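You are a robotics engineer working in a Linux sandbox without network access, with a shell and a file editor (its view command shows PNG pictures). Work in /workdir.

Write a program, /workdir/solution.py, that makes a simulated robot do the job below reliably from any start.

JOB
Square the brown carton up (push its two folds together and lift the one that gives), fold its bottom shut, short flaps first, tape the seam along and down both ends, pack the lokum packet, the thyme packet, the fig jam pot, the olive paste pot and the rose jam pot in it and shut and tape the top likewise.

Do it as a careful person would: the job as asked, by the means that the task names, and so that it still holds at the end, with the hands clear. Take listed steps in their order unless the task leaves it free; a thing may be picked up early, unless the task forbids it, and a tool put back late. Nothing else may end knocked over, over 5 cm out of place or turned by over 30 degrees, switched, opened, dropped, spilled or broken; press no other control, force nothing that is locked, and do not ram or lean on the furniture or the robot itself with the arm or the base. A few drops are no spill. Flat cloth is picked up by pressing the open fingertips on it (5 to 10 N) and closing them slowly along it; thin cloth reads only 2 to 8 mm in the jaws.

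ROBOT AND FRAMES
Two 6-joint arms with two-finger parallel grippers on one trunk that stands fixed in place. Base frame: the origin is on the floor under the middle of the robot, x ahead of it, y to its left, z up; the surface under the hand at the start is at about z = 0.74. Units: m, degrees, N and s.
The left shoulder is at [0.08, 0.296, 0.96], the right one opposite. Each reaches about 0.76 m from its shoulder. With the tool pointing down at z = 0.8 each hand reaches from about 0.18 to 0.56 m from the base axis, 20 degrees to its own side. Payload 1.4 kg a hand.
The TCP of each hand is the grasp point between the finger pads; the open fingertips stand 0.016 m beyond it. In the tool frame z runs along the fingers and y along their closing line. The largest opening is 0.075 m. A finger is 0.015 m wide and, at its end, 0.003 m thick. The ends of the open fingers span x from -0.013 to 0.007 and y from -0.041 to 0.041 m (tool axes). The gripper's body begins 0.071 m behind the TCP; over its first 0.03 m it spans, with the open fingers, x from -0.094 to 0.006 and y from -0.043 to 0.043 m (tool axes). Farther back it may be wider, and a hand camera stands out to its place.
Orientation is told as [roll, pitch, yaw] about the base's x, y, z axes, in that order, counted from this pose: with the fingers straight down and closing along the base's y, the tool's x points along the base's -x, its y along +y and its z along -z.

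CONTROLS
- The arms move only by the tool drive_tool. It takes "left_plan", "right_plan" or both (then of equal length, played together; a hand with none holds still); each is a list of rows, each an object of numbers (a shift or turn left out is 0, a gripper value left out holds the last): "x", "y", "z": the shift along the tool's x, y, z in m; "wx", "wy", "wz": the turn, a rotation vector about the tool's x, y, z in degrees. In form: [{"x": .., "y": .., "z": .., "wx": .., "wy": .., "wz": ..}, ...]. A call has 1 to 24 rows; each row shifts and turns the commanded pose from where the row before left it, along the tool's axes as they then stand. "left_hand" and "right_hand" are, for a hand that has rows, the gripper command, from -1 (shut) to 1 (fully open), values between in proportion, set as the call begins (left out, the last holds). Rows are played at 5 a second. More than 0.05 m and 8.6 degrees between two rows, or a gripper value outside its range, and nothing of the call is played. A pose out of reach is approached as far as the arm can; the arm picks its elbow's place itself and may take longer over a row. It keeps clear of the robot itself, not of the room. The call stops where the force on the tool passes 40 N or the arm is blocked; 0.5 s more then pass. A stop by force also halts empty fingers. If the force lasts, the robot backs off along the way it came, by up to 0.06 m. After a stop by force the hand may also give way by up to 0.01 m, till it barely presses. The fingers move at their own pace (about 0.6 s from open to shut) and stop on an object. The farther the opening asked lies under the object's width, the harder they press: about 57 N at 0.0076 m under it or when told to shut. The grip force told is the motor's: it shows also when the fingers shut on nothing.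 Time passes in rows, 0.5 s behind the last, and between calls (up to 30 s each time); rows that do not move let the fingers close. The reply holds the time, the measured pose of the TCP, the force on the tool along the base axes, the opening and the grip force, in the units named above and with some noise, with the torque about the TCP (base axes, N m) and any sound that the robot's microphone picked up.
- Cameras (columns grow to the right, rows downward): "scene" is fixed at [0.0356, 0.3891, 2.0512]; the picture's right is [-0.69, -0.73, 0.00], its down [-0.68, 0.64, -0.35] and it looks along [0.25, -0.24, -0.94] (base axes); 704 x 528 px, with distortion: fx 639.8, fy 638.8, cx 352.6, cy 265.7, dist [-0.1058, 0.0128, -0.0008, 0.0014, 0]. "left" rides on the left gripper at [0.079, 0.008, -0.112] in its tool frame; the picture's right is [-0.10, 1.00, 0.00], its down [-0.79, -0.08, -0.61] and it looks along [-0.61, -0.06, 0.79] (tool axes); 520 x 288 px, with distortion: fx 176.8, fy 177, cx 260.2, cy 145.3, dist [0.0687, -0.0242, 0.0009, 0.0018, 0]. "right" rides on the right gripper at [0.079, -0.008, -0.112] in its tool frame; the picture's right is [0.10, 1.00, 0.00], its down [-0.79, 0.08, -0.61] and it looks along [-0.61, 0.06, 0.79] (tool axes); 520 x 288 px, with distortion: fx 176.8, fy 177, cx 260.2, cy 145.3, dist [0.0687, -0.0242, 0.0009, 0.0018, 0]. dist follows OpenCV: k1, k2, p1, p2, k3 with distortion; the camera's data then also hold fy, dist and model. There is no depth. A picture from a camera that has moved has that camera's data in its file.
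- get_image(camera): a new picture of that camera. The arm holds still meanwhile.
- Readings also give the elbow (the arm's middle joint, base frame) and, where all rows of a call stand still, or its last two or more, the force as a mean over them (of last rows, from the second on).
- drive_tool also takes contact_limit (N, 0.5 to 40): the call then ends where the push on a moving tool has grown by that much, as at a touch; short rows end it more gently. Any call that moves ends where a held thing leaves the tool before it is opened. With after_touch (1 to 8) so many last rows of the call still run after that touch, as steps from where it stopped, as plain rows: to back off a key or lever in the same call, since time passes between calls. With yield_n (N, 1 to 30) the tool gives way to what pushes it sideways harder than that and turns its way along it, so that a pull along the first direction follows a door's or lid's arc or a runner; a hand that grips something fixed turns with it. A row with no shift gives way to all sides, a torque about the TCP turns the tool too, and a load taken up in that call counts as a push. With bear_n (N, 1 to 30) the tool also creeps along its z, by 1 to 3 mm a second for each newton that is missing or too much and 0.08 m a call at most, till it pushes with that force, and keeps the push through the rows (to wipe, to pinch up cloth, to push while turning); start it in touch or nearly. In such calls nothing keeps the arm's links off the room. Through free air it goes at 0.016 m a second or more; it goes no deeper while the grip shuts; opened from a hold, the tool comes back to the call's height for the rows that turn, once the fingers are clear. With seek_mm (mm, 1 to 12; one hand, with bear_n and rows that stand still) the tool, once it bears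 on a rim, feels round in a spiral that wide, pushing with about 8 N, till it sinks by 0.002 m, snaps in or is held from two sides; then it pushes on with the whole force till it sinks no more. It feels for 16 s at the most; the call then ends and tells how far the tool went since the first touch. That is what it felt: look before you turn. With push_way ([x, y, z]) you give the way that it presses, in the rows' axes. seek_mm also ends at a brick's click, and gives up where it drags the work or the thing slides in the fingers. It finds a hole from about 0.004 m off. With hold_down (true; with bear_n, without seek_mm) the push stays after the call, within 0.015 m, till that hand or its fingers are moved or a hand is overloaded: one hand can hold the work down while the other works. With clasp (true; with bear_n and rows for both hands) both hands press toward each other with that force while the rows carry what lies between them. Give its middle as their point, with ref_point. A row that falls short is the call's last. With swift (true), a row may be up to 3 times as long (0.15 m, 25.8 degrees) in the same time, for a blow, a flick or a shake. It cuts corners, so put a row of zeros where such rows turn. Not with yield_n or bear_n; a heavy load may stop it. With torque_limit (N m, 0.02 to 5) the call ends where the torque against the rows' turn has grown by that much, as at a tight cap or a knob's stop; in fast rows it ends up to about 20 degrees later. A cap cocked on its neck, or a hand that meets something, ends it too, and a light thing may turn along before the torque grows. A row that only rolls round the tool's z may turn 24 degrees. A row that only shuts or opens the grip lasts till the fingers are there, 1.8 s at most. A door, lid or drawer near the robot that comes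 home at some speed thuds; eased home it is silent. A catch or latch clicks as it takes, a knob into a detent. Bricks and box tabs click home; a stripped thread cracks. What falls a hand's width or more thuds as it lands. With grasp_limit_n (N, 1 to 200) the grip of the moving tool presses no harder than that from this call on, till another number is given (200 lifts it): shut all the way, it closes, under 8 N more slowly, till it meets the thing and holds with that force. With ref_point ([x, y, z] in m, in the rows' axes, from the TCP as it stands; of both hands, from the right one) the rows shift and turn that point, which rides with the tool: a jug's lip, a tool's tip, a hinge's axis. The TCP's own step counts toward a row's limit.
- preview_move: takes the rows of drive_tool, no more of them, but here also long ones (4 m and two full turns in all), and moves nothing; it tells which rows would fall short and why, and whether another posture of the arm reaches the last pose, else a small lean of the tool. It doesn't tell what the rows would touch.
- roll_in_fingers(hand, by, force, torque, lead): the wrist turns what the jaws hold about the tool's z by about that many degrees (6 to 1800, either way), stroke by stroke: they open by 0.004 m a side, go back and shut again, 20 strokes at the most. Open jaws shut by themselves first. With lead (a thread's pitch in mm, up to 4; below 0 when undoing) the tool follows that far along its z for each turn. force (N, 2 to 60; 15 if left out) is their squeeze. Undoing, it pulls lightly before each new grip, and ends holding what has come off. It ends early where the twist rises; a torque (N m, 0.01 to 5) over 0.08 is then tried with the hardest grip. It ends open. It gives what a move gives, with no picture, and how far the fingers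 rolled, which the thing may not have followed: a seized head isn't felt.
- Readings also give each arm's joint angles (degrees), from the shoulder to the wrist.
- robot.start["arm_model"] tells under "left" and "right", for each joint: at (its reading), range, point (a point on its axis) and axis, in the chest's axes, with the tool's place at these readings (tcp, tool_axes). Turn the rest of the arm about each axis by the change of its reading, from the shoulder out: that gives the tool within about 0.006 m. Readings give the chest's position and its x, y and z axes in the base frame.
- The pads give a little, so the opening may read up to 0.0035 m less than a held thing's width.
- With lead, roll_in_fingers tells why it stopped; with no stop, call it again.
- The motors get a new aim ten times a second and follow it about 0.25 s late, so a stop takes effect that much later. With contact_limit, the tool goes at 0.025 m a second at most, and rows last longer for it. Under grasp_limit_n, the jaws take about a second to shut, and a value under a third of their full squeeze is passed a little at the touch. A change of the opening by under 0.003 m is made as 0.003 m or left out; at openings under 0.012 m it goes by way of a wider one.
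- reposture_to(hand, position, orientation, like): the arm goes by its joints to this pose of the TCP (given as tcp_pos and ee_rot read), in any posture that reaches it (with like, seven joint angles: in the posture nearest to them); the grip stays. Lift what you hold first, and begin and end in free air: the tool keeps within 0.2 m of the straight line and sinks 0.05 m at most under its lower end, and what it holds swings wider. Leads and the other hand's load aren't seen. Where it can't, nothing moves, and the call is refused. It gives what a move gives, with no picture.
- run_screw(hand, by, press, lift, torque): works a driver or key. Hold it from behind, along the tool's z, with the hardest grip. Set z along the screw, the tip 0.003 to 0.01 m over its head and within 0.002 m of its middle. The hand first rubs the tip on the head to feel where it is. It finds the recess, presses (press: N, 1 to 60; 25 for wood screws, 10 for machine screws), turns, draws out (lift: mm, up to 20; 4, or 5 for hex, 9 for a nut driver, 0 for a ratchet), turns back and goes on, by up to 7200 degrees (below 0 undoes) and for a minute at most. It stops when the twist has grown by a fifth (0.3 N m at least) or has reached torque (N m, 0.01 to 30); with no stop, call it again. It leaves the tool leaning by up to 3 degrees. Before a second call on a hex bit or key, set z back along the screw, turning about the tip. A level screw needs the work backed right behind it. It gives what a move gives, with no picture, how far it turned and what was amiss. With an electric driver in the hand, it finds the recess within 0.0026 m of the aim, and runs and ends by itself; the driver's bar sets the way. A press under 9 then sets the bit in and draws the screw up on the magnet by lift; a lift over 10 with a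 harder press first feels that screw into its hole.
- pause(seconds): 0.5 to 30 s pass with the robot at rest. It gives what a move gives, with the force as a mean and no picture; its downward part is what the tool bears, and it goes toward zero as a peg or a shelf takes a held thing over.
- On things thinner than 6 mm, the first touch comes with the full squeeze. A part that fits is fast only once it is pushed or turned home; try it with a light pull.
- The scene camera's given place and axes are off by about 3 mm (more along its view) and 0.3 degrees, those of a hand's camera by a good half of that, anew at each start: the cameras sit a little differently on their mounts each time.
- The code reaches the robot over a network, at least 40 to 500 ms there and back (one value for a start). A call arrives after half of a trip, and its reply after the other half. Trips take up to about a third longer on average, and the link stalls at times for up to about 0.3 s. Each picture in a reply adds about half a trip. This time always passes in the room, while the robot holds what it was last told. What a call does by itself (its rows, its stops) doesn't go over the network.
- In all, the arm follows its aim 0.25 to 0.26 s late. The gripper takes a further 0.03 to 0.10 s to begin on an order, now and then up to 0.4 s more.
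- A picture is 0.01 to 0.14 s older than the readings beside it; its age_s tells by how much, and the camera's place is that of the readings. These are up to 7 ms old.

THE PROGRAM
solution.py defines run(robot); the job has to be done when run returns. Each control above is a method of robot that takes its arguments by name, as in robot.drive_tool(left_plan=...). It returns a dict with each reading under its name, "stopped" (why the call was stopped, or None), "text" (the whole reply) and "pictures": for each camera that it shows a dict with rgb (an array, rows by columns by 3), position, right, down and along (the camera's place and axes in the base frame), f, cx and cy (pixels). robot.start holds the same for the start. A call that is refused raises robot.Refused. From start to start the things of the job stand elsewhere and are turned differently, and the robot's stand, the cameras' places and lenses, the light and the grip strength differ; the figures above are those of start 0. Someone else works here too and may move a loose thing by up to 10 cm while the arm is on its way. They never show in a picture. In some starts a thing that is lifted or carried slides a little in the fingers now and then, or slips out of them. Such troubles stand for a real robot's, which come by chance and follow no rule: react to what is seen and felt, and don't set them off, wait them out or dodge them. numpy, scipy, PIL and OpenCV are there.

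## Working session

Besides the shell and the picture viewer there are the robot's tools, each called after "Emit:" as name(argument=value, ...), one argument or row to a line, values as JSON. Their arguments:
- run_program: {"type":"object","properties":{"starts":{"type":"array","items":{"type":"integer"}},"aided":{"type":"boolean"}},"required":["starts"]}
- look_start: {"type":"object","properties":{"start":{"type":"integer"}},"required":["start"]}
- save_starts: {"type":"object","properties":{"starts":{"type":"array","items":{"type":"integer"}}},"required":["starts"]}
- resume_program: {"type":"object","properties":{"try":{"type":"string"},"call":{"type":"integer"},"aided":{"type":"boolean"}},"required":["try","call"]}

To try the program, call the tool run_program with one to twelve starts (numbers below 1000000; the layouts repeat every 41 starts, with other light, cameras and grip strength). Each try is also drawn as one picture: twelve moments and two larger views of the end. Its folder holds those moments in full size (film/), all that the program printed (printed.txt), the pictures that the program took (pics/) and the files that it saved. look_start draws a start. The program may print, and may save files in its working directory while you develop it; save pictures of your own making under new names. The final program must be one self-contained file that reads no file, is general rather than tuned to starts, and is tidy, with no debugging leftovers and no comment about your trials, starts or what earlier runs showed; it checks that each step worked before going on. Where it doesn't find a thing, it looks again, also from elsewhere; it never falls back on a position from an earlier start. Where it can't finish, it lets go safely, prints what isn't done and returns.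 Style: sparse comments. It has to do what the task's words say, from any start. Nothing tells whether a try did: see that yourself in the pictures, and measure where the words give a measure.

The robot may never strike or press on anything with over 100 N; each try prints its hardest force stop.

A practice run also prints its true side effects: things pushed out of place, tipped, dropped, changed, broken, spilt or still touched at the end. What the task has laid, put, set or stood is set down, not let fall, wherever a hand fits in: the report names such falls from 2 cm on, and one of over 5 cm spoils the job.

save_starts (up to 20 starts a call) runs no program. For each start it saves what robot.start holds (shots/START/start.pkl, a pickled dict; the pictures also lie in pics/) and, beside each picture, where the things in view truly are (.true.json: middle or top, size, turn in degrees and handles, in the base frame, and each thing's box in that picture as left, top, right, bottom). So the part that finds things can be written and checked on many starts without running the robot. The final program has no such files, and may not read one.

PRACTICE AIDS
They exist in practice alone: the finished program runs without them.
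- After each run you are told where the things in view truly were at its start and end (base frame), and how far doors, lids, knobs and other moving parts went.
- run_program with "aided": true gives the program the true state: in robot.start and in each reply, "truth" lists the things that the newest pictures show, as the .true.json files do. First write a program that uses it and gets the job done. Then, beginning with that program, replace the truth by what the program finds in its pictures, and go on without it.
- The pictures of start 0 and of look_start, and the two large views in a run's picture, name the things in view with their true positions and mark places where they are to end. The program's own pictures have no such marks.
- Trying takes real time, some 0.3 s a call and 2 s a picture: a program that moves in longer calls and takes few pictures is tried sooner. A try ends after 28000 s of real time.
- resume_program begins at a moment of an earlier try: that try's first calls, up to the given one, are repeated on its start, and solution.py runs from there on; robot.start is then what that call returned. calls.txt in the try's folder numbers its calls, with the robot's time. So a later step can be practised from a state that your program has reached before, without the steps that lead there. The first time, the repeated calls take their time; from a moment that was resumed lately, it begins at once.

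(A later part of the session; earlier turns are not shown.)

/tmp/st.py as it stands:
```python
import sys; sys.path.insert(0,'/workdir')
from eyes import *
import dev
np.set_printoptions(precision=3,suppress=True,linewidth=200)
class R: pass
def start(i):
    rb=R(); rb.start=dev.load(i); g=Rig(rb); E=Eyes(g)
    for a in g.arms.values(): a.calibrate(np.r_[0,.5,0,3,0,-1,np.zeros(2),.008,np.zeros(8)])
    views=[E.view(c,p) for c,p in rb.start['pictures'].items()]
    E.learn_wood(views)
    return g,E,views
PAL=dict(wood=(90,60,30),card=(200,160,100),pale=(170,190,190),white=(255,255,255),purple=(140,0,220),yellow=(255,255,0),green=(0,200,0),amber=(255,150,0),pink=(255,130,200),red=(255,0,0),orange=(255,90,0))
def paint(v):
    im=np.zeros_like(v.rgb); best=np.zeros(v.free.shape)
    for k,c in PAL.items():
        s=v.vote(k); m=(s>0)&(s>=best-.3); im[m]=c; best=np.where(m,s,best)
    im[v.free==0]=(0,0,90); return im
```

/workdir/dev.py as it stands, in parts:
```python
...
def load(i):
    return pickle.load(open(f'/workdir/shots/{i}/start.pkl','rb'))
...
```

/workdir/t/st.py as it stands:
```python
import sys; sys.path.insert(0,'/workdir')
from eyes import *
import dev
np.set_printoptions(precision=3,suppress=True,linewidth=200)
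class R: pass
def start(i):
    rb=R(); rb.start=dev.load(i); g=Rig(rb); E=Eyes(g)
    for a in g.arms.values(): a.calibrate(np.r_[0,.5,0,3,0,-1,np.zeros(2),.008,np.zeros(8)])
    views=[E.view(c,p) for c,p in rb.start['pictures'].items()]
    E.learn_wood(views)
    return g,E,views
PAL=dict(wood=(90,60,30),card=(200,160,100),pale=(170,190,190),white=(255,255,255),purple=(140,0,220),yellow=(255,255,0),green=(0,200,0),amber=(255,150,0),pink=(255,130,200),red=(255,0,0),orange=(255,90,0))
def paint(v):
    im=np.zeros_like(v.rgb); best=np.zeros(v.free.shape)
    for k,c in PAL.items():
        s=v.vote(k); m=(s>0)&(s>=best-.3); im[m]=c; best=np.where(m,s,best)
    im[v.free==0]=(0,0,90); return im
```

```bash
cd /workdir; for r in 029 030 031 032 033 034 035 038 039; do echo "=== $r"; grep -v '^import\|^from\|^sys' $(ls -d runs/${r}_* | head -1)/solution.py; done
```

```text
=== 029
def run(robot):
    g=lab(robot,resume=('014',25)); dry=getattr(robot,'dry',0) is True
    if dry: g.mem['carton']=Carton(Pose((.43,-.06,.81),rz(-100)),78)
    c=state(g,'a'); show(g); P=c.plates()['front'][0]
    F=Pose(V(*P.p[:2],TABLE)-.1*P.R[:,0],rz(heading(P.R[:,0]))); u,v=F.R[:,0],F.R[:,1]
    print(F.inv()@low(g.right),F.inv()@g.left.tip)
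    R=g.right.aim.pose.R
    def A(th,f,r=.122):
        n=-u*sind(th)+Z*cosd(th)
        return Aim(chisel(F@V(.2+r*cosd(th),-.105,.0035+r*sind(th))-.005*n,R),f*n)
    print([apart(g,g.left.aim,A(t,0),0,.075) for t in (80,95,110,125)],rooms(g,'right',[A(t,0) for t in (80,95,110,125)]))
    for th in (95,110,120):
        g.move(right=A(th,2.5),speed=.06,wait=1); show(g); c=state(g,f'b{th}')
    g.move(right=[A(t,1) for t in (100,80)]+[A(t,0) for t in (60,40)],speed=.06,wait=1); c=state(g,'c')
    done()
=== 030
def run(robot):
    g=lab(robot,resume=('029',34)); dry=getattr(robot,'dry',0) is True
    if dry: g.mem['carton'].angle=55; g.mem['carton'].pose=Pose((.446,-.089,.801),rz(-101.5))
    v=g.mem['carton'].pose.R[:,1]
    g.move(left=g.left.aim.pose,right=g.right.aim.pose+V(0,-.03,0))
    g.move(left=[g.left.aim.pose+(-.02*v+.01*Z),g.left.aim.pose+V(-.05,.2,.15)],right=[g.right.aim.pose+V(0,-.02,.02),g.right.aim.pose+V(-.03,-.03,.08)])
    c=state(g,'a')
    c=stand(g,c,Pose((.44,-.12,TABLE)))
    if not dry and (g.right.width<.001 or abs(c.pose.R[2,1])<.95): return done()
    w=slide(g,'right',c,'back','bottom'); c=state(g,'h'); print(w)
    if not dry and w<.001: return done()
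    g.move(right=Aim(g.right.aim.pose+V(.03,0,0),(0,0,-1.5)),speed=.05); c=state(g,'i')
    P=c.plates()['back'][0]; W=ground(c); B=Pose(V(*P.p[:2],TABLE)+W.R@V(-.0018,.1,0),W.R)
    A=lambda th,a,f,**k:door_aim(B,th,a,f,d=np.interp(a,(25,45,60,90),(.025,.032,.045,.065)),**k)
    print([apart(g,A(90,a,0),g.right.aim) for a in range(0,136,15)],rooms(g,'left',[A(90,a,0) for a in range(0,136,15)]),rooms(g,'left',[A(c.angle,0,0,out=.03)]))
    travel(g,'left',A(c.angle,0,0,out=.025),0); g.settle('left')
    g.move(left=[A(c.angle,0,0),A(75,12,4)],speed=.05,wait=1); show(g); c=state(g,'o',['scene','left'])
    for a in (30,60,90):
        g.move(left=[A(85,b,5) for b in range(a-15,a+1,15)],speed=.05,wait=1); show(g,'',['left']); c=state(g,f'c{a}',['scene','left'])
        if not dry and (abs(c.angle-85)>18 or c.flaps['left','bottom']<a-35): return done()
    for a in (90,110,135):
        g.move(left=[A(90,b,4) for b in (min(a,90),a)],speed=.05,wait=3); show(g,'',['left']); c=state(g,f'd{a}',['scene','left'])
        g.move(left=[A(90,b,0) for b in range(a-15,19,-15)],speed=.08,wait=2); c=state(g,f'e{a}',['scene','left'])
        if a<135: g.move(left=[A(90,b,3) for b in range(45,91,15)],speed=.06)
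    done()
=== 031
def run(robot):
    g=lab(robot,resume=('030',60)); dry=getattr(robot,'dry',0) is True; c=g.mem['carton']
    P=c.plates()['back'][0]; W=ground(c); B=Pose(V(*P.p[:2],TABLE)+W.R@V(-.0018,.1,0),W.R)
    A=lambda a,f,**k:door_aim(B,90,a,f,d=np.interp(a,(30,75),(.056,.068)),r=np.interp(a,(0,45),(.058,.055)),**k)
    print([apart(g,A(a,0),g.right.aim,.075) for a in range(0,136,15)],rooms(g,'left',[A(a,0) for a in range(0,136,15)]),rooms(g,'left',[A(0,0,out=.1)]))
    travel(g,'left',A(0,0,out=.11),.075); g.settle('left')
    g.move(left=[A(0,0,out=.07),A(0,2)],speed=.06,wait=1); show(g); c=state(g,'o',['scene','left'])
    for a in (15,30,60,90):
        g.move(left=[A(b,4.5) for b in range(a-15,a+1,15)],speed=.05,wait=1); show(g,'',['left']); c=state(g,f'c{a}',['scene','left'])
        if not dry and (abs(c.angle-85)>18 or c.flaps['left','bottom']<a-35): return done()
    for a in (90,110,135):
        g.move(left=[A(b,4) for b in (min(a,90),a)],speed=.05,wait=3); show(g,'',['left']); c=state(g,f'd{a}',['scene','left'])
        g.move(left=[A(b,0) for b in range(a-15,19,-15)],speed=.08,wait=2); c=state(g,f'e{a}',['scene','left'])
        if a<135: g.move(left=[A(b,3) for b in range(45,91,15)],speed=.06)
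    done()
=== 032
def run(robot):
    g=lab(robot,resume=('030',52)); dry=getattr(robot,'dry',0) is True; c=g.mem['carton']
    w=take_flap(g,'left',c,'front','bottom'); print(w)
    if not dry and w<.001: return done()
    g.move(left=Aim(flap_grip(c,'left','front','bottom',splay=22),(0,0,-2)),right=Aim(g.right.aim.pose@Pose(R=rx(0)),(0,0,-2)),wait=1); state(g,'a',['scene','left'])
    g.move(left=Aim(flap_grip(c,'left','front','bottom',splay=8),(0,0,-1.5)))
    leave(g,'right'); g.move(right=g.right.aim.pose+V(-.02,-.2,0)); c=state(g,'b')
    shift=V(.34,-.12,0)-c.plates()['front'][0].p*V(1,1,0)
    g.move(left=[g.left.aim.pose+shift,Aim(g.left.aim.pose+shift,(0,0,-2))],speed=.08)
    if dry: c.pose=c.pose+shift
    c=state(g,'c',['scene','left']); W=box(c,'front'); h='right'
    A=lambda a,f,**k:push_aim(W,h,.173,a,f,x=-np.interp(a,(30,75),(.012,.002)),lean=32,spin=8,**k)
    print([apart(g,g.left.aim,A(a,0),0,.075) for a in range(0,136,15)],rooms(g,h,[A(a,0) for a in range(0,136,15)]),rooms(g,h,[A(0,0,out=.11)]))
    travel(g,h,A(0,0,out=.11),.075)
    g.move(right=[A(0,0,out=.07),A(0,2)],speed=.06,wait=1); show(g); c=state(g,'o',['scene',h])
    for a in (15,30,60,90):
        g.move(right=[A(b,4.5) for b in range(a-15,a+1,15)],speed=.05,wait=1); show(g,'',[h]); c=state(g,f'c{a}',['scene',h])
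        if not dry and (abs(c.angle-85)>18 or c.flaps[h,'bottom']<a-35): return done()
    for a in (90,110,135):
        g.move(right=[A(b,4) for b in (min(a,90),a)],speed=.05,wait=3); show(g,'',[h]); c=state(g,f'd{a}',['scene',h])
        g.move(right=[A(b,0) for b in range(a-15,19,-15)],speed=.08,wait=2); c=state(g,f'e{a}',['scene',h])
        if a<135: g.move(right=[A(b,3) for b in range(45,91,15)],speed=.06)
    done()
=== 033
def run(robot):
    g=lab(robot,resume=('032',106)); dry=getattr(robot,'dry',0) is True; c=g.mem['carton']
    if dry: c.angle=87; c.flaps['right','bottom']=89; c.pose=Pose((.417,-.119,.861),c.pose.R)
    g.move(right=g.right.aim.pose+V(0,-.03,.05))
    w=take_flap(g,'right',c,'front','bottom',lean=40); print(w)
    if not dry and w<.001: return done()
    leave(g,'left'); c=state(g,'a')
    c=fold_short(g,'left',c,.173,'bottom')
    if dry: c.flaps['left','bottom']=89
    if c.flaps['left','bottom']<70: return done()
    leave(g,'right'); c=state(g,'b'); W=ground(c)
    both=lambda f:{h:f(h) for h in SIDE}
    A=lambda a,f,**k:both(lambda h:long_aim(W,h,.173,a,f,**k))
    print([apart(g,*A(a,0).values()) for a in range(-15,91,15)],[rooms(g,h,[A(a,0)[h] for a in range(-15,91,15)]+[A(-10,0,out=.02)[h]]) for h in SIDE])
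    for h in SIDE: g.jaws(h,0); travel(g,h,A(-10,0,out=.02)[h])
    g.move(**A(-10,0,out=.004),speed=.06)
    for a0 in (15,45,75,92):
        g.move(**both(lambda h:[A(a,np.clip((a+10)/5,0,7))[h] for a in (a0-15,a0)]),speed=.05,wait=1); show(g); c=state(g,f'l{a0}')
        if not dry and min(c.flaps['front','bottom'],c.flaps['back','bottom'])<a0-35: return done()
    g.robot.pause(seconds=5)
    g.move(**both(lambda h:[A(a,0)[h] for a in (75,50,25)]),speed=.08,wait=2); c=state(g,'r',['scene','left','right'])
    done()
=== 034
def run(robot):
    g=lab(robot,resume=('033',126)); dry=getattr(robot,'dry',0) is True; c=g.mem['carton']
    W=ground(c)
    A=lambda a,f,**k:both(lambda h:crease_aim(W,h,.173,a,f,**k))
    print([apart(g,*A(a,0).values()) for a in range(60,136,15)],[rooms(g,h,[A(a,0)[h] for a in range(60,136,15)]) for h in SIDE])
    for h in SIDE: g.jaws(h,0); travel(g,h,A(62,0,out=.01)[h])
    for T in (30,30,60):
        g.move(**both(lambda h:[A(a,f)[h] for a,f in ((75,1),(95,2),(115,4),(135,5.5))]),speed=.06,wait=1); show(g); state(g,'h')
        for _ in range(T//30): g.robot.pause(seconds=30)
        g.move(**both(lambda h:[A(a,0)[h] for a in (115,95,70)]),speed=.08,wait=3); c=state(g,'r')
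        if min(c.flaps['left','bottom'],c.flaps['right','bottom'])>87: break
    g.move(**both(lambda h:A(70,0)[h].pose+V(0,.03*SIDE[h],.05))); c=state(g,'b'); W=ground(c)
    A=lambda a,f,**k:both(lambda h:long_aim(W,h,.173,a,f,y=.006,**k))
    print([apart(g,*A(a,0).values()) for a in range(-15,91,15)],[rooms(g,h,[A(a,0)[h] for a in range(-15,91,15)]+[A(-10,0,out=.02)[h]]) for h in SIDE])
    for h in SIDE: travel(g,h,A(-10,0,out=.02)[h])
    g.move(**A(-10,0,out=.004),speed=.06)
    for a0 in (15,45,75,92):
        g.move(**both(lambda h:[A(a,np.clip((a+10)/5,0,7))[h] for a in (a0-15,a0)]),speed=.05,wait=1); show(g); c=state(g,f'l{a0}')
        if not dry and min(c.flaps['front','bottom'],c.flaps['back','bottom'])<a0-35: return done()
    g.robot.pause(seconds=5)
    g.move(**both(lambda h:[A(a,0)[h] for a in (75,50,25)]),speed=.08,wait=2); c=state(g,'r',['scene','left','right'])
    done()
=== 035
def pick(g,P,gap=.06):
    print('pick room',rooms(g,'right',[P,P+.07*Z]))
    g.jaws('right',gap); travel(g,'right',P+.07*Z); g.settle('right'); g.move(right=P,speed=.08); print('w',g.jaws('right',0))
def run(robot):
    g=lab(robot,resume=('034',137)); dry=getattr(robot,'dry',0) is True; c=g.mem['carton']
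    W0=ground(c); W=Pose((.41,-.10,TABLE),rz(45))
    G0=Pose((.514,-.446,.769),rz(7)); G1=Pose((.39,-.51,.769),rz(55)); N=gun_grip(25,-1); F=gun_grip(15,1,-.045)
    pick(g,G0@N); snap(g,'g0',['right']) if not dry else 0
    g.move(right=[G0@N+.03*Z],speed=.08); snap(g,'g1',['right','scene']) if not dry else 0; show(g,'',['right'])
    g.move(right=[G1@N+.03*Z,G1@N+.002*Z],speed=.1); g.jaws('right',.06); g.move(right=G1@N+.08*Z)
    L.GUN34=(G1,L.GUN34[1])
    if not dry:
        T=snap(g,'g2',['scene','right'])
    w=take_flap(g,'left',c,'front','bottom',lean=35); P=g.left.aim
    way=[Aim(W0.toward(W,t)@W0.inv()@P.pose,(0,0,-1)) for t in (.33,.67,1)]; print('turn',w,rooms(g,'left',way))
    g.move(left=way,speed=.1); leave(g,'left')
    if dry: c.pose=W@W0.inv()@c.pose; c.flaps['left','bottom']=c.flaps['right','bottom']=92
    c=state(g,'b'); W=frame_of(c)
    A=lambda a,f,**k:both(lambda h:long_aim(W,h,.173,a,f,**k))
    print([apart(g,*A(a,0).values()) for a in range(-15,91,15)],[rooms(g,h,[A(a,0)[h] for a in range(-15,91,15)]+[A(-10,0,out=.02)[h]]) for h in SIDE])
    for h in SIDE: g.jaws(h,0); travel(g,h,A(-10,0,out=.02)[h])
    g.move(**A(-10,0,out=.004),speed=.06)
    for T in (0,30,90):
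        g.move(**both(lambda h:[A(a,np.clip((a+10)/5,0,6))[h] for a in range(60 if T else 0,91,15)]),speed=.06,wait=1); c=state(g,'l')
        if not dry and min(c.flaps['front','bottom'],c.flaps['back','bottom'])<80: return done()
        for _ in range(T//30): g.robot.pause(seconds=30)
        g.move(**both(lambda h:[A(a,0)[h] for a in (75,50,35)]),speed=.08,wait=2); c=state(g,f'r{T}')
    g.move(**both(lambda h:A(35,0,out=.03)[h].pose+V(0,.05*SIDE[h],.02)))
    done()
=== 038
def run(robot):
    g=lab(robot,resume=('035',166)); dry=getattr(robot,'dry',0) is True; c=g.mem['carton']
    W=frame_of(c); al=lambda a:-np.interp(a,(40,80),(0,.02))
    P=dict(left=Push(hinge(W,'back',.173),W.R@leaning(-110,50),along=al),right=Push(hinge(W,'front',.173),W.R@leaning(10,35),along=al))
    g.move(**both(lambda h:P[h].aim(-10)),speed=.06)
    sweep(g,P,[-4,4,12,20,30,40,52,64,76,88],lambda a:np.interp(a,(-5,20),(0,8)),16); c=state(g,'l')
    if not dry and min(c.flaps['front','bottom'],c.flaps['back','bottom'])<80: return done()
    for T in (0,30,90):
        g.move(**both(lambda h:[P[h].aim(a,8) for a in (75,90)]),speed=.06,wait=1)
        for _ in range(T//30): g.robot.pause(seconds=30)
        g.move(**both(lambda h:[P[h].aim(a) for a in (75,50,35)]),speed=.08,wait=2); c=state(g,f'r{T}')
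    g.move(**both(lambda h:P[h].aim(35,0,out=.03).pose+V(0,.05*SIDE[h],.02)))
    done()
=== 039
def run(robot):
    g=lab(robot,resume=('038',192)); dry=getattr(robot,'dry',0) is True; c=g.mem['carton']; a=g.right
    W=frame_of(c); G1=Pose((.397,-.505,.769),rz(54)); F=gun_grip(15,1,-.045); L.GUN34=(G1,L.GUN34[1]); P=G1@F
    g.jaws('right',.06); travel(g,'right',P+.07*Z); g.settle('right'); g.move(right=P,speed=.08); print('w',g.jaws('right',0),rooms(g,'right',[P]))
    a.load=(4.5,F.inv()@V(.02,-.005,0)); g.mem['held_right']=[held_gun(F)]
    g.move(right=P+.1*Z,speed=.08,wait=1); show(g,'',['right']); print(lack(a).round(1),(a.wanted-a.q).round(1))
    def gun(tag,cams):
        if dry: return
        T=snap(g,tag,cams,True); t=T.get('red_tape_gun'); print(tag,[k for k in T if 'tape' in k],t,'model',(a.pose@F.inv()).p.round(3))
    gun('g0',['scene','right'])
    show_pose=gun_at(Pose((.40,-.33,TABLE),rz(20)),0,.12,0)@F
    travel(g,'right',show_pose,gun=False); show(g,'',['right']); print(lack(a).round(1),(a.wanted-a.q).round(1))
    s,Q=look(g,'left',(.40,-.33,.89),V(-.3,1,.5),.17,floor=.96); print('look',s)
    gun('g1',['scene','right'])
    H=lambda an,f:hold_aim(W,.173,an,f,y=.05,lean=35)
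    travel(g,'left',H(50,0).pose+.03*Z,.075,gun=False); g.move(left=[H(55,2),H(70,8),H(88,14)],speed=.06,wait=1); show(g,'',['left']); c=state(g,'h',['scene','left'])
    done()
```

```bash
cd /workdir; for r in 013 046 047 050 051 053; do echo "=== $r"; grep -v '^import\|^from\|^sys' $(ls -d runs/${r}_* | head -1)/solution.py; done; cat solution.py; sed -n 20,121p lab.py
```

```text
=== 013
def run(robot):
    g=lab(robot); T=tr(robot.start)
    R=rz(T['c']['yaw']); u,v=R[:,0],R[:,1]
    F=Pose(V(*T['c']['centre'][:2],TABLE)-.1*u,R)
    RL=axes(v*sind(32)-Z*cosd(32),x=-u); RC=axes(-u-Z,x=-v)
    L=lambda *p: chisel(F@p,RL,0.002)
    C=lambda *p: chisel(F@p,RC)
    def sh(t): print(t,'L',(F.inv()@low(g.left,.002)*1000).round(1),g.left.felt,'R',(F.inv()@low(g.right)*1000).round(1),g.right.felt)
    vr=-.105
    g.move(left=L(.115,-.145,.05),right=C(.37,vr,.05),grip=dict(left=-1,right=1),joints=True)
    g.move(left=L(.115,-.14,.012),right=C(.365,vr,.012),speed=.06)
    g.move(left=Aim(L(.115,-.138,0),-1*Z),right=Aim(C(.36,vr,0),-1*Z),speed=.03,wait=1)
    z0=(F.inv()@low(g.left,.002))[2]; print(z0)
    g.move(left=L(.115,-.138,z0+.005),speed=.03,wait=1)
    g.move(left=L(.115,-.116,z0+.005),speed=.03,wait=1); sh(5)
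    g.move(left=Aim(L(.115,-.115,z0+.003),-10*Z+2*v),speed=.03,wait=1); sh(6); snap(g,'a',['left'])
    g.move(right=[Aim(C(.328,vr,0),-1*u-.5*Z)],speed=.03,wait=1); sh(7)
    arc=lambda a,r=.125,f=2: Aim(C(.2+r*cosd(a)+.005*sind(a),vr,.0035+r*sind(a)-.005*cosd(a)),f*V(*(-sind(a)*u+cosd(a)*Z)))
    g.move(right=[arc(8),arc(17),arc(30)],speed=.03,wait=1); sh(30); snap(g,'b',['scene','left'])
    g.move(right=[arc(45)],speed=.04,wait=1); sh(45); snap(g,'c',['scene'])
    g.move(right=[arc(30,f=0),arc(15,f=0),arc(5,f=0)],speed=.05,wait=1); sh(2); snap(g,'d',['scene'])
    g.move(right=[arc(15),arc(30),arc(45),arc(60)],speed=.05,wait=1); sh(60); snap(g,'e',['scene'])
    g.move(right=[arc(45,f=0),arc(30,f=0),arc(15,f=0)],speed=.05,wait=1); sh(2); snap(g,'f',['scene'])
    g.take(g.robot.pause(seconds=10)); snap(g,'g',['scene','left','right'])
    g.mem['F']=F
    done()
=== 046
def run(robot):
    g=lab(robot,resume=('044',236)); dry=getattr(robot,'dry',0) is True; c=g.mem['carton']; a=g.right
    W=frame_of(c); F=gun_grip(15,1,-.045); top=.1765; print(list(g.mem))
    far(g,W,top,F); gun_state(g,W,F,'a',['scene','left'])
    c.flaps['front','bottom']=c.flaps['back','bottom']=90
    travel(g,'left',tip_at(V(.36,.22,.98),leaning(-30,30)),.075,gun=False)
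    travel(g,'right',Pose((.40,-.50,.86),rz(55))@F,gun=False); gun_state(g,W,F,'b',['scene'])
    travel(g,'left',W@tip_at(V(0,.15,.2),leaning(-90,45)),gun=False); gun_state(g,W,F,'c',['left'])
    travel(g,'left',tip_at(V(.36,.22,.98),leaning(-30,30)),.075,gun=False)
    done()
=== 047
def run(robot):
    g=lab(robot,resume=('046',261)); dry=getattr(robot,'dry',0) is True; c=g.mem['carton']; a=g.right
    F=gun_grip(15,1,-.045); G=Pose((.40,-.50,.769),rz(55))
    g.move(right=G@F+.012*Z,speed=.1); g.move(right=G@F,speed=.03); a.load=None; g.move(right=G@F+(-.002*Z),speed=.03); g.jaws('right',.06); g.move(right=G@F+.07*Z); del g.mem['held_right']
    FIXED34.append((G,V(.154,.065,.029)))
    c=state(g,'a'); W=frame_of(c); A=W@Pose(R=rz(-90)); M=Pose((.42,-.09,TABLE),rz(-10))
    c=roll_over(g,A,M,.122,.1035)
    u=c.pose.R[:,2]; A=Pose(V(*c.pose.p[:2],TABLE),rz(wrap(heading(u)-90,180)))
    c=roll_over(g,A,Pose((.42,-.09,TABLE),rz(-22)),.1035,0,along=.0545)
    for h in SIDE: travel(g,h,tip_at(V(.36,.3*SIDE[h],.98),leaning(0,30)),.075,gun=False)
    state(g,'z')
    done()
=== 050
def run(robot):
    g=lab(robot,resume=('047',266)); c=g.mem['carton']; W=frame_of(c)
    swing_over(g,W)
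    done()
=== 051
def run(robot):
    g=lab(robot,resume=('050',285)); c=g.mem['carton']; W=frame_of(c)
    travel(g,'left',Pose((.3,.25,.95),leaning(0,20)),gun=False)
    c=shift(g,'right',W,Pose((.365,-.045,TABLE),rz(42)),RIM,'front')
    c=splay(g,frame_of(c)); W=frame_of(c); T=dev.truth(34)
    travel(g,'right',Pose((.3,-.35,.98),leaning(0,20)),gun=False)
    for n,a in (('rose jam pot',(.028,-.068,28,32)),('olive paste pot',(-.028,-.068,28,30)),('fig jam pot',(0,-.02,12,28)),('thyme packet',(.028,.045,3,15,.018)),('lokum packet',(-.028,.045,3,5,.02))):
        pack(g,W,T[n],*a); W=frame_of(state(g,'n'+n[:3]))
    done()
=== 053
def run(robot):
    g=lab(robot,resume=('052',313)); c=g.mem['carton']; W=frame_of(c); T=dev.truth(34)
    for n,a in (('thyme packet',(.028,.043,3,15,.018)),('lokum packet',(-.028,.04,3,5,.02)),('fig jam pot',(0,-.036,15,28)),('rose jam pot',(.028,-.075,30,32)),('olive paste pot',(-.028,-.075,30,30))):
        pack(g,W,T[n],*a); W=frame_of(state(g,'n'+n[:3]))
    c=top_shorts(g,W,-39)
    top_longs(g,frame_of(c))
    done()
import sys
sys.path.insert(0,'/workdir')
from harness import *
def run(robot):
    job=begin(robot,Worker)
    def go():
        views=job.survey()
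        for s,v in zip(SHOTS,views): s['pose']=v.pose
        log('errors',job.left.errors[:11]*np.r_[[1]*8,[1000]*3],job.right.errors[:11]*np.r_[[1]*8,[1000]*3])
        T=job.robot.truth; c=T['brown carton']; flat=find_flat(views)
        log('flat',xyw(flat),xyw(V(*(V(*c['centre'])+rz(c['yaw'])@V(.07,0,0))[:2],c['yaw'])))
        tb=find_table(views); lf=find_leaflet(views,tb[0]); gun=find_gun(views); log('table',mm(tb),'leaflet',xyw(lf),'gun',xyw(gun))
        checkpoint(job,'survey')
        job.things['unknown'][1:]=leaflet_boxes(lf)
        on=(GRID[...,0]>tb[0])&(GRID[...,1]<.6); lk=find_good(views,'lokum packet',on); tray=find_tray(views,near(lk,.12)); log('tray',xyw(tray))
        job.watch('left',on_table(*tray)@(CORNERS*V(.12,.06,.02)+.02*Z),.3,.03); job.watch('right',lying_gun(gun)@(CORNERS*V(.14,.04,.02)),.3,.03); job.views()
        job.watch('left',on_table(*tray)@(CORNERS*V(.12,.06,.02)+.02*Z),.3,.03,job.eyes.place('left',job.left.joints).p); job.views('left')
        job.things['unknown'][:1]=[(on_table(*tray),V(.135,.075,.05)),(lying_gun(gun),V(.155,.065,.03))]
        for h,p,az in (('left',V(tb[0]+.05,-.0,TABLE),-45),('right',V(tb[0]+.05,-.55,TABLE),-35)):
            p=min((V(x,y,TABLE) for x in np.arange(max(.3,tb[0]+.03),.5,.02) for y in SIDE[h]*np.arange(-.1,.5,.02) if y<tb[2]-.03 and Space([b for b in job.things['unknown']]+[(on_table(*flat),V(.17,.12,.01))]).clearance(np.array([[x,y,TABLE,.045]]))[0]>0),key=lambda p:abs(np.linalg.norm((p-job.arms[h].foot)[:2])-.38))
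            P=tip_at(p,leaning(heading(p-job.arms[h].foot),10)); job.travel(h,P+.1*Z,0); job.rig.move(**{h:P+.025*Z},speed=.08,wait=1); a=job.arms[h]; log(h,'free',mm(a.tip),mm(a.tip-a.aim.pose@TIP))
            job.rig.move(**{h:[P,Aim(P,-3*Z)]},speed=.03,wait=2); log(h,'touch',mm(a.tip),a.felt); job.rig.move(**{h:Aim(P,-10*Z)},wait=2); log(h,'press',mm(a.tip),a.felt); job.views(h); job.rig.move(**{h:[P,P+.1*Z]})
    guarded(go)
            out=f(**a); s.n+=1
            if out.get('stopped'): print('  STOP#',s.n,out['stopped'][:110])
            ex=[l for l in out.get('text','').split('\n') if l and not l.startswith(('time','left_','right_','chest','left joints','right joints','truth','stopped','stops so','picture','scene','left:','right:'))]
            if ex and k!='get_image': print('  TXT#',s.n,' | '.join(ex)[:200])
            return out
        return g
def lab(robot,st=34,resume=None,cls=Rig):
    c=Counted(robot)
    if resume:
        d=sorted(glob.glob(f'/workdir/runs/{resume[0]}*'))[-1]
        c.states={k:v for k,v in pickle.load(open(d+'/state.pkl','rb')).items() if k<=resume[1]}; c.n=resume[1]
        g=cls.__new__(cls); g.__dict__.update(pickle.loads(c.states[c.n])); g.robot=c; g.reply=robot.start
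    else:
        g=cls(c); g.mem={}
        if st:
            for h in SIDE: g.arms[h].offset=OFF[st][h]; g.arms[h].restart()
    c.g=g; atexit.register(c.dump); LAB.append(c)
    return g
LAB=[]
def done():
    for c in LAB: c.dump()
def show(g,tag='',hands=SIDE):
    for h in hands:
        a=g.arms[h]
        print(f"{tag} #{g.robot.n} {h[0]} tip{(a.tip*1000).round(0)} err{((a.tip-a.aim.pose@TIP)*1000).round(1)} rot{turn_of(a.pose.R@a.aim.pose.R.T).round(1)} F{a.felt} w{a.width}")
def snap(g,tag,cams=('scene',),quiet=False):
    T={}
    for c in cams:
        r=g.robot.get_image(camera=c)
        r['q']={h:g.arms[h].q for h in SIDE}; r['offset']={h:g.arms[h].offset for h in SIDE}; r['width']={h:g.arms[h].width for h in SIDE}
        cv2.imwrite(f'pics/s{tag}_{c}.png',r['pictures'][c]['rgb'][...,::-1])
        pickle.dump(r,open(f'pics/s{tag}_{c}.pkl','wb')); T.update(tr(r))
    ab=lambda k:''.join(w[0] for w in k.split('_')[1:])
    if not quiet: print(tag,f'#{g.robot.n}',' '.join(f"{ab(k)}={T[k]['now']:.0f}" for k in sorted(T) if 'now' in T[k]), *[f"{k[-3:]}{T[k].get('centre',T[k].get('top'))} y{T[k]['yaw']:.0f} t{T[k].get('tilt')}" for k in ('c','red_tape_gun') if k in T])
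    return T
def chisel(p,R,w=.075):
    return tip_at(p,R,V(-.001,(w/2+.002)*np.sign(-R[2,1]),.016))
def low(a,w=None):
    w=a.width if w is None else w
    return a.pose@V(-.001,(w/2+.002)*np.sign(-a.pose.R[2,1]),.016)
def frame(T):
    R=rz(T['c']['yaw']); return Pose(V(*T['c']['centre'][:2],TABLE)-.1*R[:,0],R)
def mount(g,h):
    p=pickle.load(open('/workdir/shots/34/start.pkl','rb')); c=p['pictures'][h]
    said=Pose(p[h+'_tcp_pos'],Rotation.from_euler('xyz',p[h+'_ee_rot'],degrees=True).as_matrix()@DOWN)
    return said.inv()@Pose(c['position'],np.column_stack([c['right'],c['down'],c['along']]))
def look(g,h,target,frm,dist,floor=.765):
    M=mount(g,h); best=None; al=-unit(frm)
    for r in range(0,360,10):
        R0=axes(al,x=np.cross(al,V(.3,.5,.1)))@rz(r)
        P=Pose(V(*target)-dist*al,R0)@M.inv()
        lowest=min((P@V(x,y,z))[2] for x,y,z in [(0,0,.016),(-.094,.045,-.07),(-.094,-.045,-.07),(.1,0,-.11),(-.08,0,-.2)])
        s=min(g.arms[h].room(P),30)+min(0,lowest-floor)*3000-.05*abs(solve(h,P)[0][5])
        if best is None or s>best[0]: best=(s,P)
    return best
def truepic(r,h):
    c=dict(r['pictures'][h])
    if h=='scene': return c
    said=forward(h,r['q'][h]); cam=Pose(c['position'],np.column_stack([c['right'],c['down'],c['along']]))
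    t=forward(h,r['q'][h]+r['offset'][h])@said.inv()@cam
    c.update(position=t.p,right=t.R[:,0],down=t.R[:,1],along=t.R[:,2]); return c
from plan import *
def truecarton(g,T):
    c=g.mem.get('carton') or Carton(Pose(T['c']['centre'],rz(T['c']['yaw'])))
    pts={}
    for k,t in T.items():
        w=k.split('_')
        if k=='c': pts['front']=t['centre']
        elif w[0]=='c' and len(w)==3:
            if w[2]=='wall': pts[w[1]]=t['centre']; c.angle=180-t['now'] if w[1]=='back' else t['now']
            else: pts[w[1],w[2]]=t['centre']; c.flaps[w[1],w[2]]=t['now']
    P=Carton(Pose(),c.angle,c.flaps).plates()
    A=np.array([P[k][0].p for k in pts]); B=np.array(list(pts.values()))
    R=Rotation.align_vectors(B-B.mean(0),A-A.mean(0))[0].as_matrix()
    c.pose=Pose(B.mean(0)-R@A.mean(0),R); c.res=np.abs(c.pose@A-B).max(); g.mem['carton']=c
    return c
def state(g,tag,cams=('scene',)):
    if getattr(g.robot.r,'dry',0) is True:
        for c in cams: g.robot.get_image(camera=c)
        return g.mem['carton']
    T=snap(g,tag,cams,True); c=truecarton(g,T)
    seen=lambda w,e: '' if f'c_{w}_{e}' in T else '?'
    print(tag,f'#{g.robot.n}',(c.pose.p*1000).round(0),'long',c.pose.R[:,0].round(2),'top',c.pose.R[:,1].round(2),f'th{c.angle:.0f}',*[e[0].upper()+':'+' '.join(f"{w[0]}{c.flaps[w,e]:.0f}{seen(w,e)}" for w in WALLS) for e in ENDS],f'res{c.res*1000:.0f}' if c.res>.003 else '')
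    return c
def rooms(g,h,way):
    return round(min(g.arms[h].room(a.pose if isinstance(a,Aim) else a) for a in way))
FIXED34=[(Pose((.75,-.14,TABLE+.07),rz(-8)),V(.115,.215,.07)),(Pose((.79,-.145,TABLE+.135),rz(-8)),V(.08,.215,.135)),(Pose((.598,.34,TABLE+.025),rz(-77)),V(.135,.075,.025))]
GUN34=(Pose((.514,-.446,.769),rz(7)),V(.154,.065,.029))
def space(g,h,carton=True,gun=True):
    o=g.arms['left' if h=='right' else 'right']
    boxes=TRUNK+[TOP]+FIXED34+([GUN34] if gun else [])+(list(g.mem['carton'].plates().values()) if carton else [])
    return Space(boxes,arm_balls(o.hand,solve(o.hand,o.aim.pose)[0],np.vstack([hand_balls(o.width)]+g.mem.get('held_'+o.hand,[]))))
def travel(g,h,goal,width=None,**k):
    a=g.arms[h]; goal=goal.pose if isinstance(goal,Aim) else goal
    balls=np.vstack([hand_balls(max(a.width,width or 0))]+g.mem.get('held_'+h,[]))
    o=g.arms['left' if h=='right' else 'right']
    gap=lambda P:Space([TOP],arm_balls(o.hand,solve(o.hand,P)[0],hand_balls(o.width))).clearance(arm_balls(h,solve(h,goal)[0],balls)*V(1,1,1,1)+V(0,0,0,0))
    if min((np.linalg.norm(b[:3]-arm_balls(o.hand,solve(o.hand,o.aim.pose)[0],hand_balls(o.width))[:,:3],axis=1)-b[3]-arm_balls(o.hand,solve(o.hand,o.aim.pose)[0],hand_balls(o.width))[:,3]).min() for b in arm_balls(h,solve(h,goal)[0],balls))<.02: print('   NEAR OTHER ARM',h)
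    for _ in range(3):
        way=find_way(a,solve(h,a.aim.pose)[0],solve(h,goal)[0],space(g,h,**k),balls)
        if g.move(**{h:[forward(h,q) for q in way]},joints=True,speed=.2,spin=40): break
    if width is not None and abs(width-a.width)>.003: g.jaws(h,width)
```

```bash
cd /workdir; cat dev.py | head -45; cat pv.py; ls t; cat t/lay.py; python - <<'E'
import pickle,numpy as np
L=pickle.load(open('layouts.pkl','rb')); print(type(L), (L[0] if isinstance(L,(list,dict)) else L))
E
```

```text
import pickle, json, numpy as np, cv2
def proj(p,P):
    P=np.asarray(P,float); d=P-np.asarray(p['position'])
    x=d@np.asarray(p['right']); y=d@np.asarray(p['down']); z=d@np.asarray(p['along'])
    z=np.where(z>1e-3,z,np.nan)
    x=x/z;y=y/z
    k1,k2,p1,p2,k3=p.get('dist',[0]*5)
    r=x*x+y*y
    r=np.where(r<3.2,r,np.nan)
    g=1+k1*r+k2*r*r+k3*r**3
    u=x*g+2*p1*x*y+p2*(r+2*x*x); v=y*g+p1*(r+2*y*y)+2*p2*x*y
    return np.stack([p['f']*u+p['cx'],p.get('fy',p['f'])*v+p['cy']],-1)
def top(p,z=0.745,x0=0.05,x1=0.95,y0=-0.8,y1=0.6,res=0.002):
    xs=np.arange(x1,x0,-res); ys=np.arange(y1,y0,-res)
    X,Y=np.meshgrid(xs,ys,indexing='ij')
    uv=np.nan_to_num(proj(p,np.stack([X,Y,np.full_like(X,z)],-1)),nan=-10).astype(np.float32)
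    return cv2.remap(p['rgb'],uv[...,0],uv[...,1],cv2.INTER_CUBIC)
def load(i):
    return pickle.load(open(f'/workdir/shots/{i}/start.pkl','rb'))
def truth(i):
    T={}
    for c in ['scene','left','right']:
        for t in json.load(open(f'/workdir/shots/{i}/pics/000_{c}.true.json'))['things']: T[t['name']]=t
    return T
def save(n,im): cv2.imwrite(n,im[...,::-1] if im.ndim==3 else im)
def sheet(ims,cols):
    h=max(i.shape[0] for i in ims); w=max(i.shape[1] for i in ims)
    out=np.zeros((h*((len(ims)+cols-1)//cols),w*cols,3),np.uint8)
    for k,i in enumerate(ims):
        if i.ndim==2: i=np.dstack([i]*3)
        out[k//cols*h:k//cols*h+i.shape[0],k%cols*w:k%cols*w+i.shape[1]]=i
    return out
def scatter(groups,xr,yr,size=600):
    im=np.full((size,size,3),255,np.uint8); cols=[(0,0,0),(160,0,200),(220,190,0),(255,100,0),(0,150,0),(150,150,150),(0,100,255),(255,0,0),(0,200,200),(255,0,255)]
    X=lambda x:int((x-xr[0])/(xr[1]-xr[0])*size); Y=lambda y:int((yr[1]-y)/(yr[1]-yr[0])*size)
    for t in np.arange(-3,3,.5): cv2.line(im,(X(t),0),(X(t),size),(225,)*3); cv2.putText(im,f'{t}',(X(t),size-4),0,.4,(0,0,0))
    for t in np.arange(-3,3,.2): cv2.line(im,(0,Y(t)),(size,Y(t)),(225,)*3); cv2.putText(im,f'{t:.1f}',(0,Y(t)),0,.4,(0,0,0))
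    for k,(n,(x,y)) in enumerate(groups.items()):
        for a,b in zip(x,y): cv2.circle(im,(X(a),Y(b)),1,cols[k%10],-1)
        cv2.putText(im,n,(40,14+14*k),0,.45,cols[k%10])
    return im
import sys,glob,os
from dev import *
# usage: pv.py run cols scale name1 name2 ... (prefix match in pics/ or film/), crop with name:x0,y0,x1,y1
run=sorted(glob.glob('/workdir/runs/*'+sys.argv[1]+'*'))[-1] if sys.argv[1]!='-' else sorted(glob.glob('/workdir/runs/*'))[-1]
ims=[]
for n in sys.argv[4:]:
    n,_,c=n.partition(':')
    fs=sorted(glob.glob(f'{run}/pics/{n}*.png')) if not n.startswith('f') else sorted(glob.glob(f'{run}/film/{n[1:]}*.png'))
    for f in fs:
        im=cv2.imread(f)[...,::-1]
        if 'left' in os.path.basename(f) or 'right' in os.path.basename(f): im=im[::-1,::-1]
        if c:
            x0,y0,x1,y1=map(int,c.split(',')); im=im[y0:y1,x0:x1]
        k=float(sys.argv[3])
        if k>10: k=k/im.shape[1]
        im=cv2.resize(np.ascontiguousarray(im),None,fx=k,fy=k,interpolation=cv2.INTER_CUBIC if k>1 else cv2.INTER_AREA)
        im=(255*(im/255.)**.75).astype(np.uint8)
        cv2.putText(im,os.path.basename(f)[:-4],(4,14),0,.5,(0,255,255),1)
        ims.append(im)
save('/workdir/v/a.png',sheet(ims,int(sys.argv[2])))
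a.py
lay.py
st.py
t2.py
from st import *
from room import *
import pickle
REL={'lokum packet':(-.065,-.04),'thyme packet':(.055,-.04),'fig jam pot':(-.095,.038),'olive paste pot':(-.015,.038),'rose jam pot':(.065,.038)}
L=pickle.load(open('/workdir/layouts.pkl','rb'))
def layout(i):
    T=dev.truth(i)
    for k in GOODS:
        t=T.get(k)
        if t and 'centre' in t:
            F=on_table(*t['centre'][:2],t['yaw'])@Pose((-REL[k][0],-REL[k][1],0)); return F,{k:F@Pose((*REL[k],.004+GOODS[k][1][2])) for k in GOODS}
    return None,None
def leaning(az,lean): return rz(az)@ry(-lean)@DOWN
if __name__=='__main__':
  arm=Arm('left'); arm.calibrate(np.r_[0,.5,0,3,0,-1,np.zeros(2),.008,np.zeros(8)])
  for i in range(40):
    F,goods=layout(i)
    if F is None: print(i,'?'); continue
    left=dict(goods); out=[]
    while left:
        best={}
        for k,P in left.items():
            half=GOODS[k][1]; sp=Space([TOP,(F+.006*Z,V(.135,.075,.003))]+[(Q,GOODS[n][1]*(V(.85,.85,1) if GOODS[n][2] else 1)) for n,Q in left.items() if n!=k]); HB=hand_balls(2*half[1]+.014)
            az0=heading(P.p-V(.06,.3,0)); yaw=heading(P.R[:,0])
            for az in (range(0,360,15) if GOODS[k][2] else [yaw+s+d for s in (0,180) for d in (-10,0,10)]):
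              if abs(wrap(az-az0))>115: continue
              for side in (0,-15,15):
                for lean in range(0,61,5):
                    G=tip_at(P.p+(half[2]-.011)*Z,rz(az)@rx(side)@ry(-lean)@DOWN,V(-.003,0,.006))
                    if arm.room(G)>4 and sp.clearance(arm_balls(arm,arm.solve(G),HB)).min()>-.001:
                        best[k]=min(best.get(k,(99,)),(lean+abs(side)*.9,lean,side)); break
        if not best: out+=[k[:3]+':XX' for k in left]; break
        k=min(best,key=best.get); out.append(f'{k[:3]}:{best[k][1]}'+("'" if best[k][2] else '')); del left[k]
    print(i,(F.p[:2]*100).round(),round(heading(F.R[:,0])),*out)
<class 'dict'> {'table': (np.float64(0.1700000000000001), np.float64(-0.7099999999999997), np.float64(0.4940000000000013)), 'leaflet': array([ 0.5800051 , -0.06475401, -4.85695544]), 'gun': array([ 0.4175, -0.4605, 18.    ]), 'tray': None}
```

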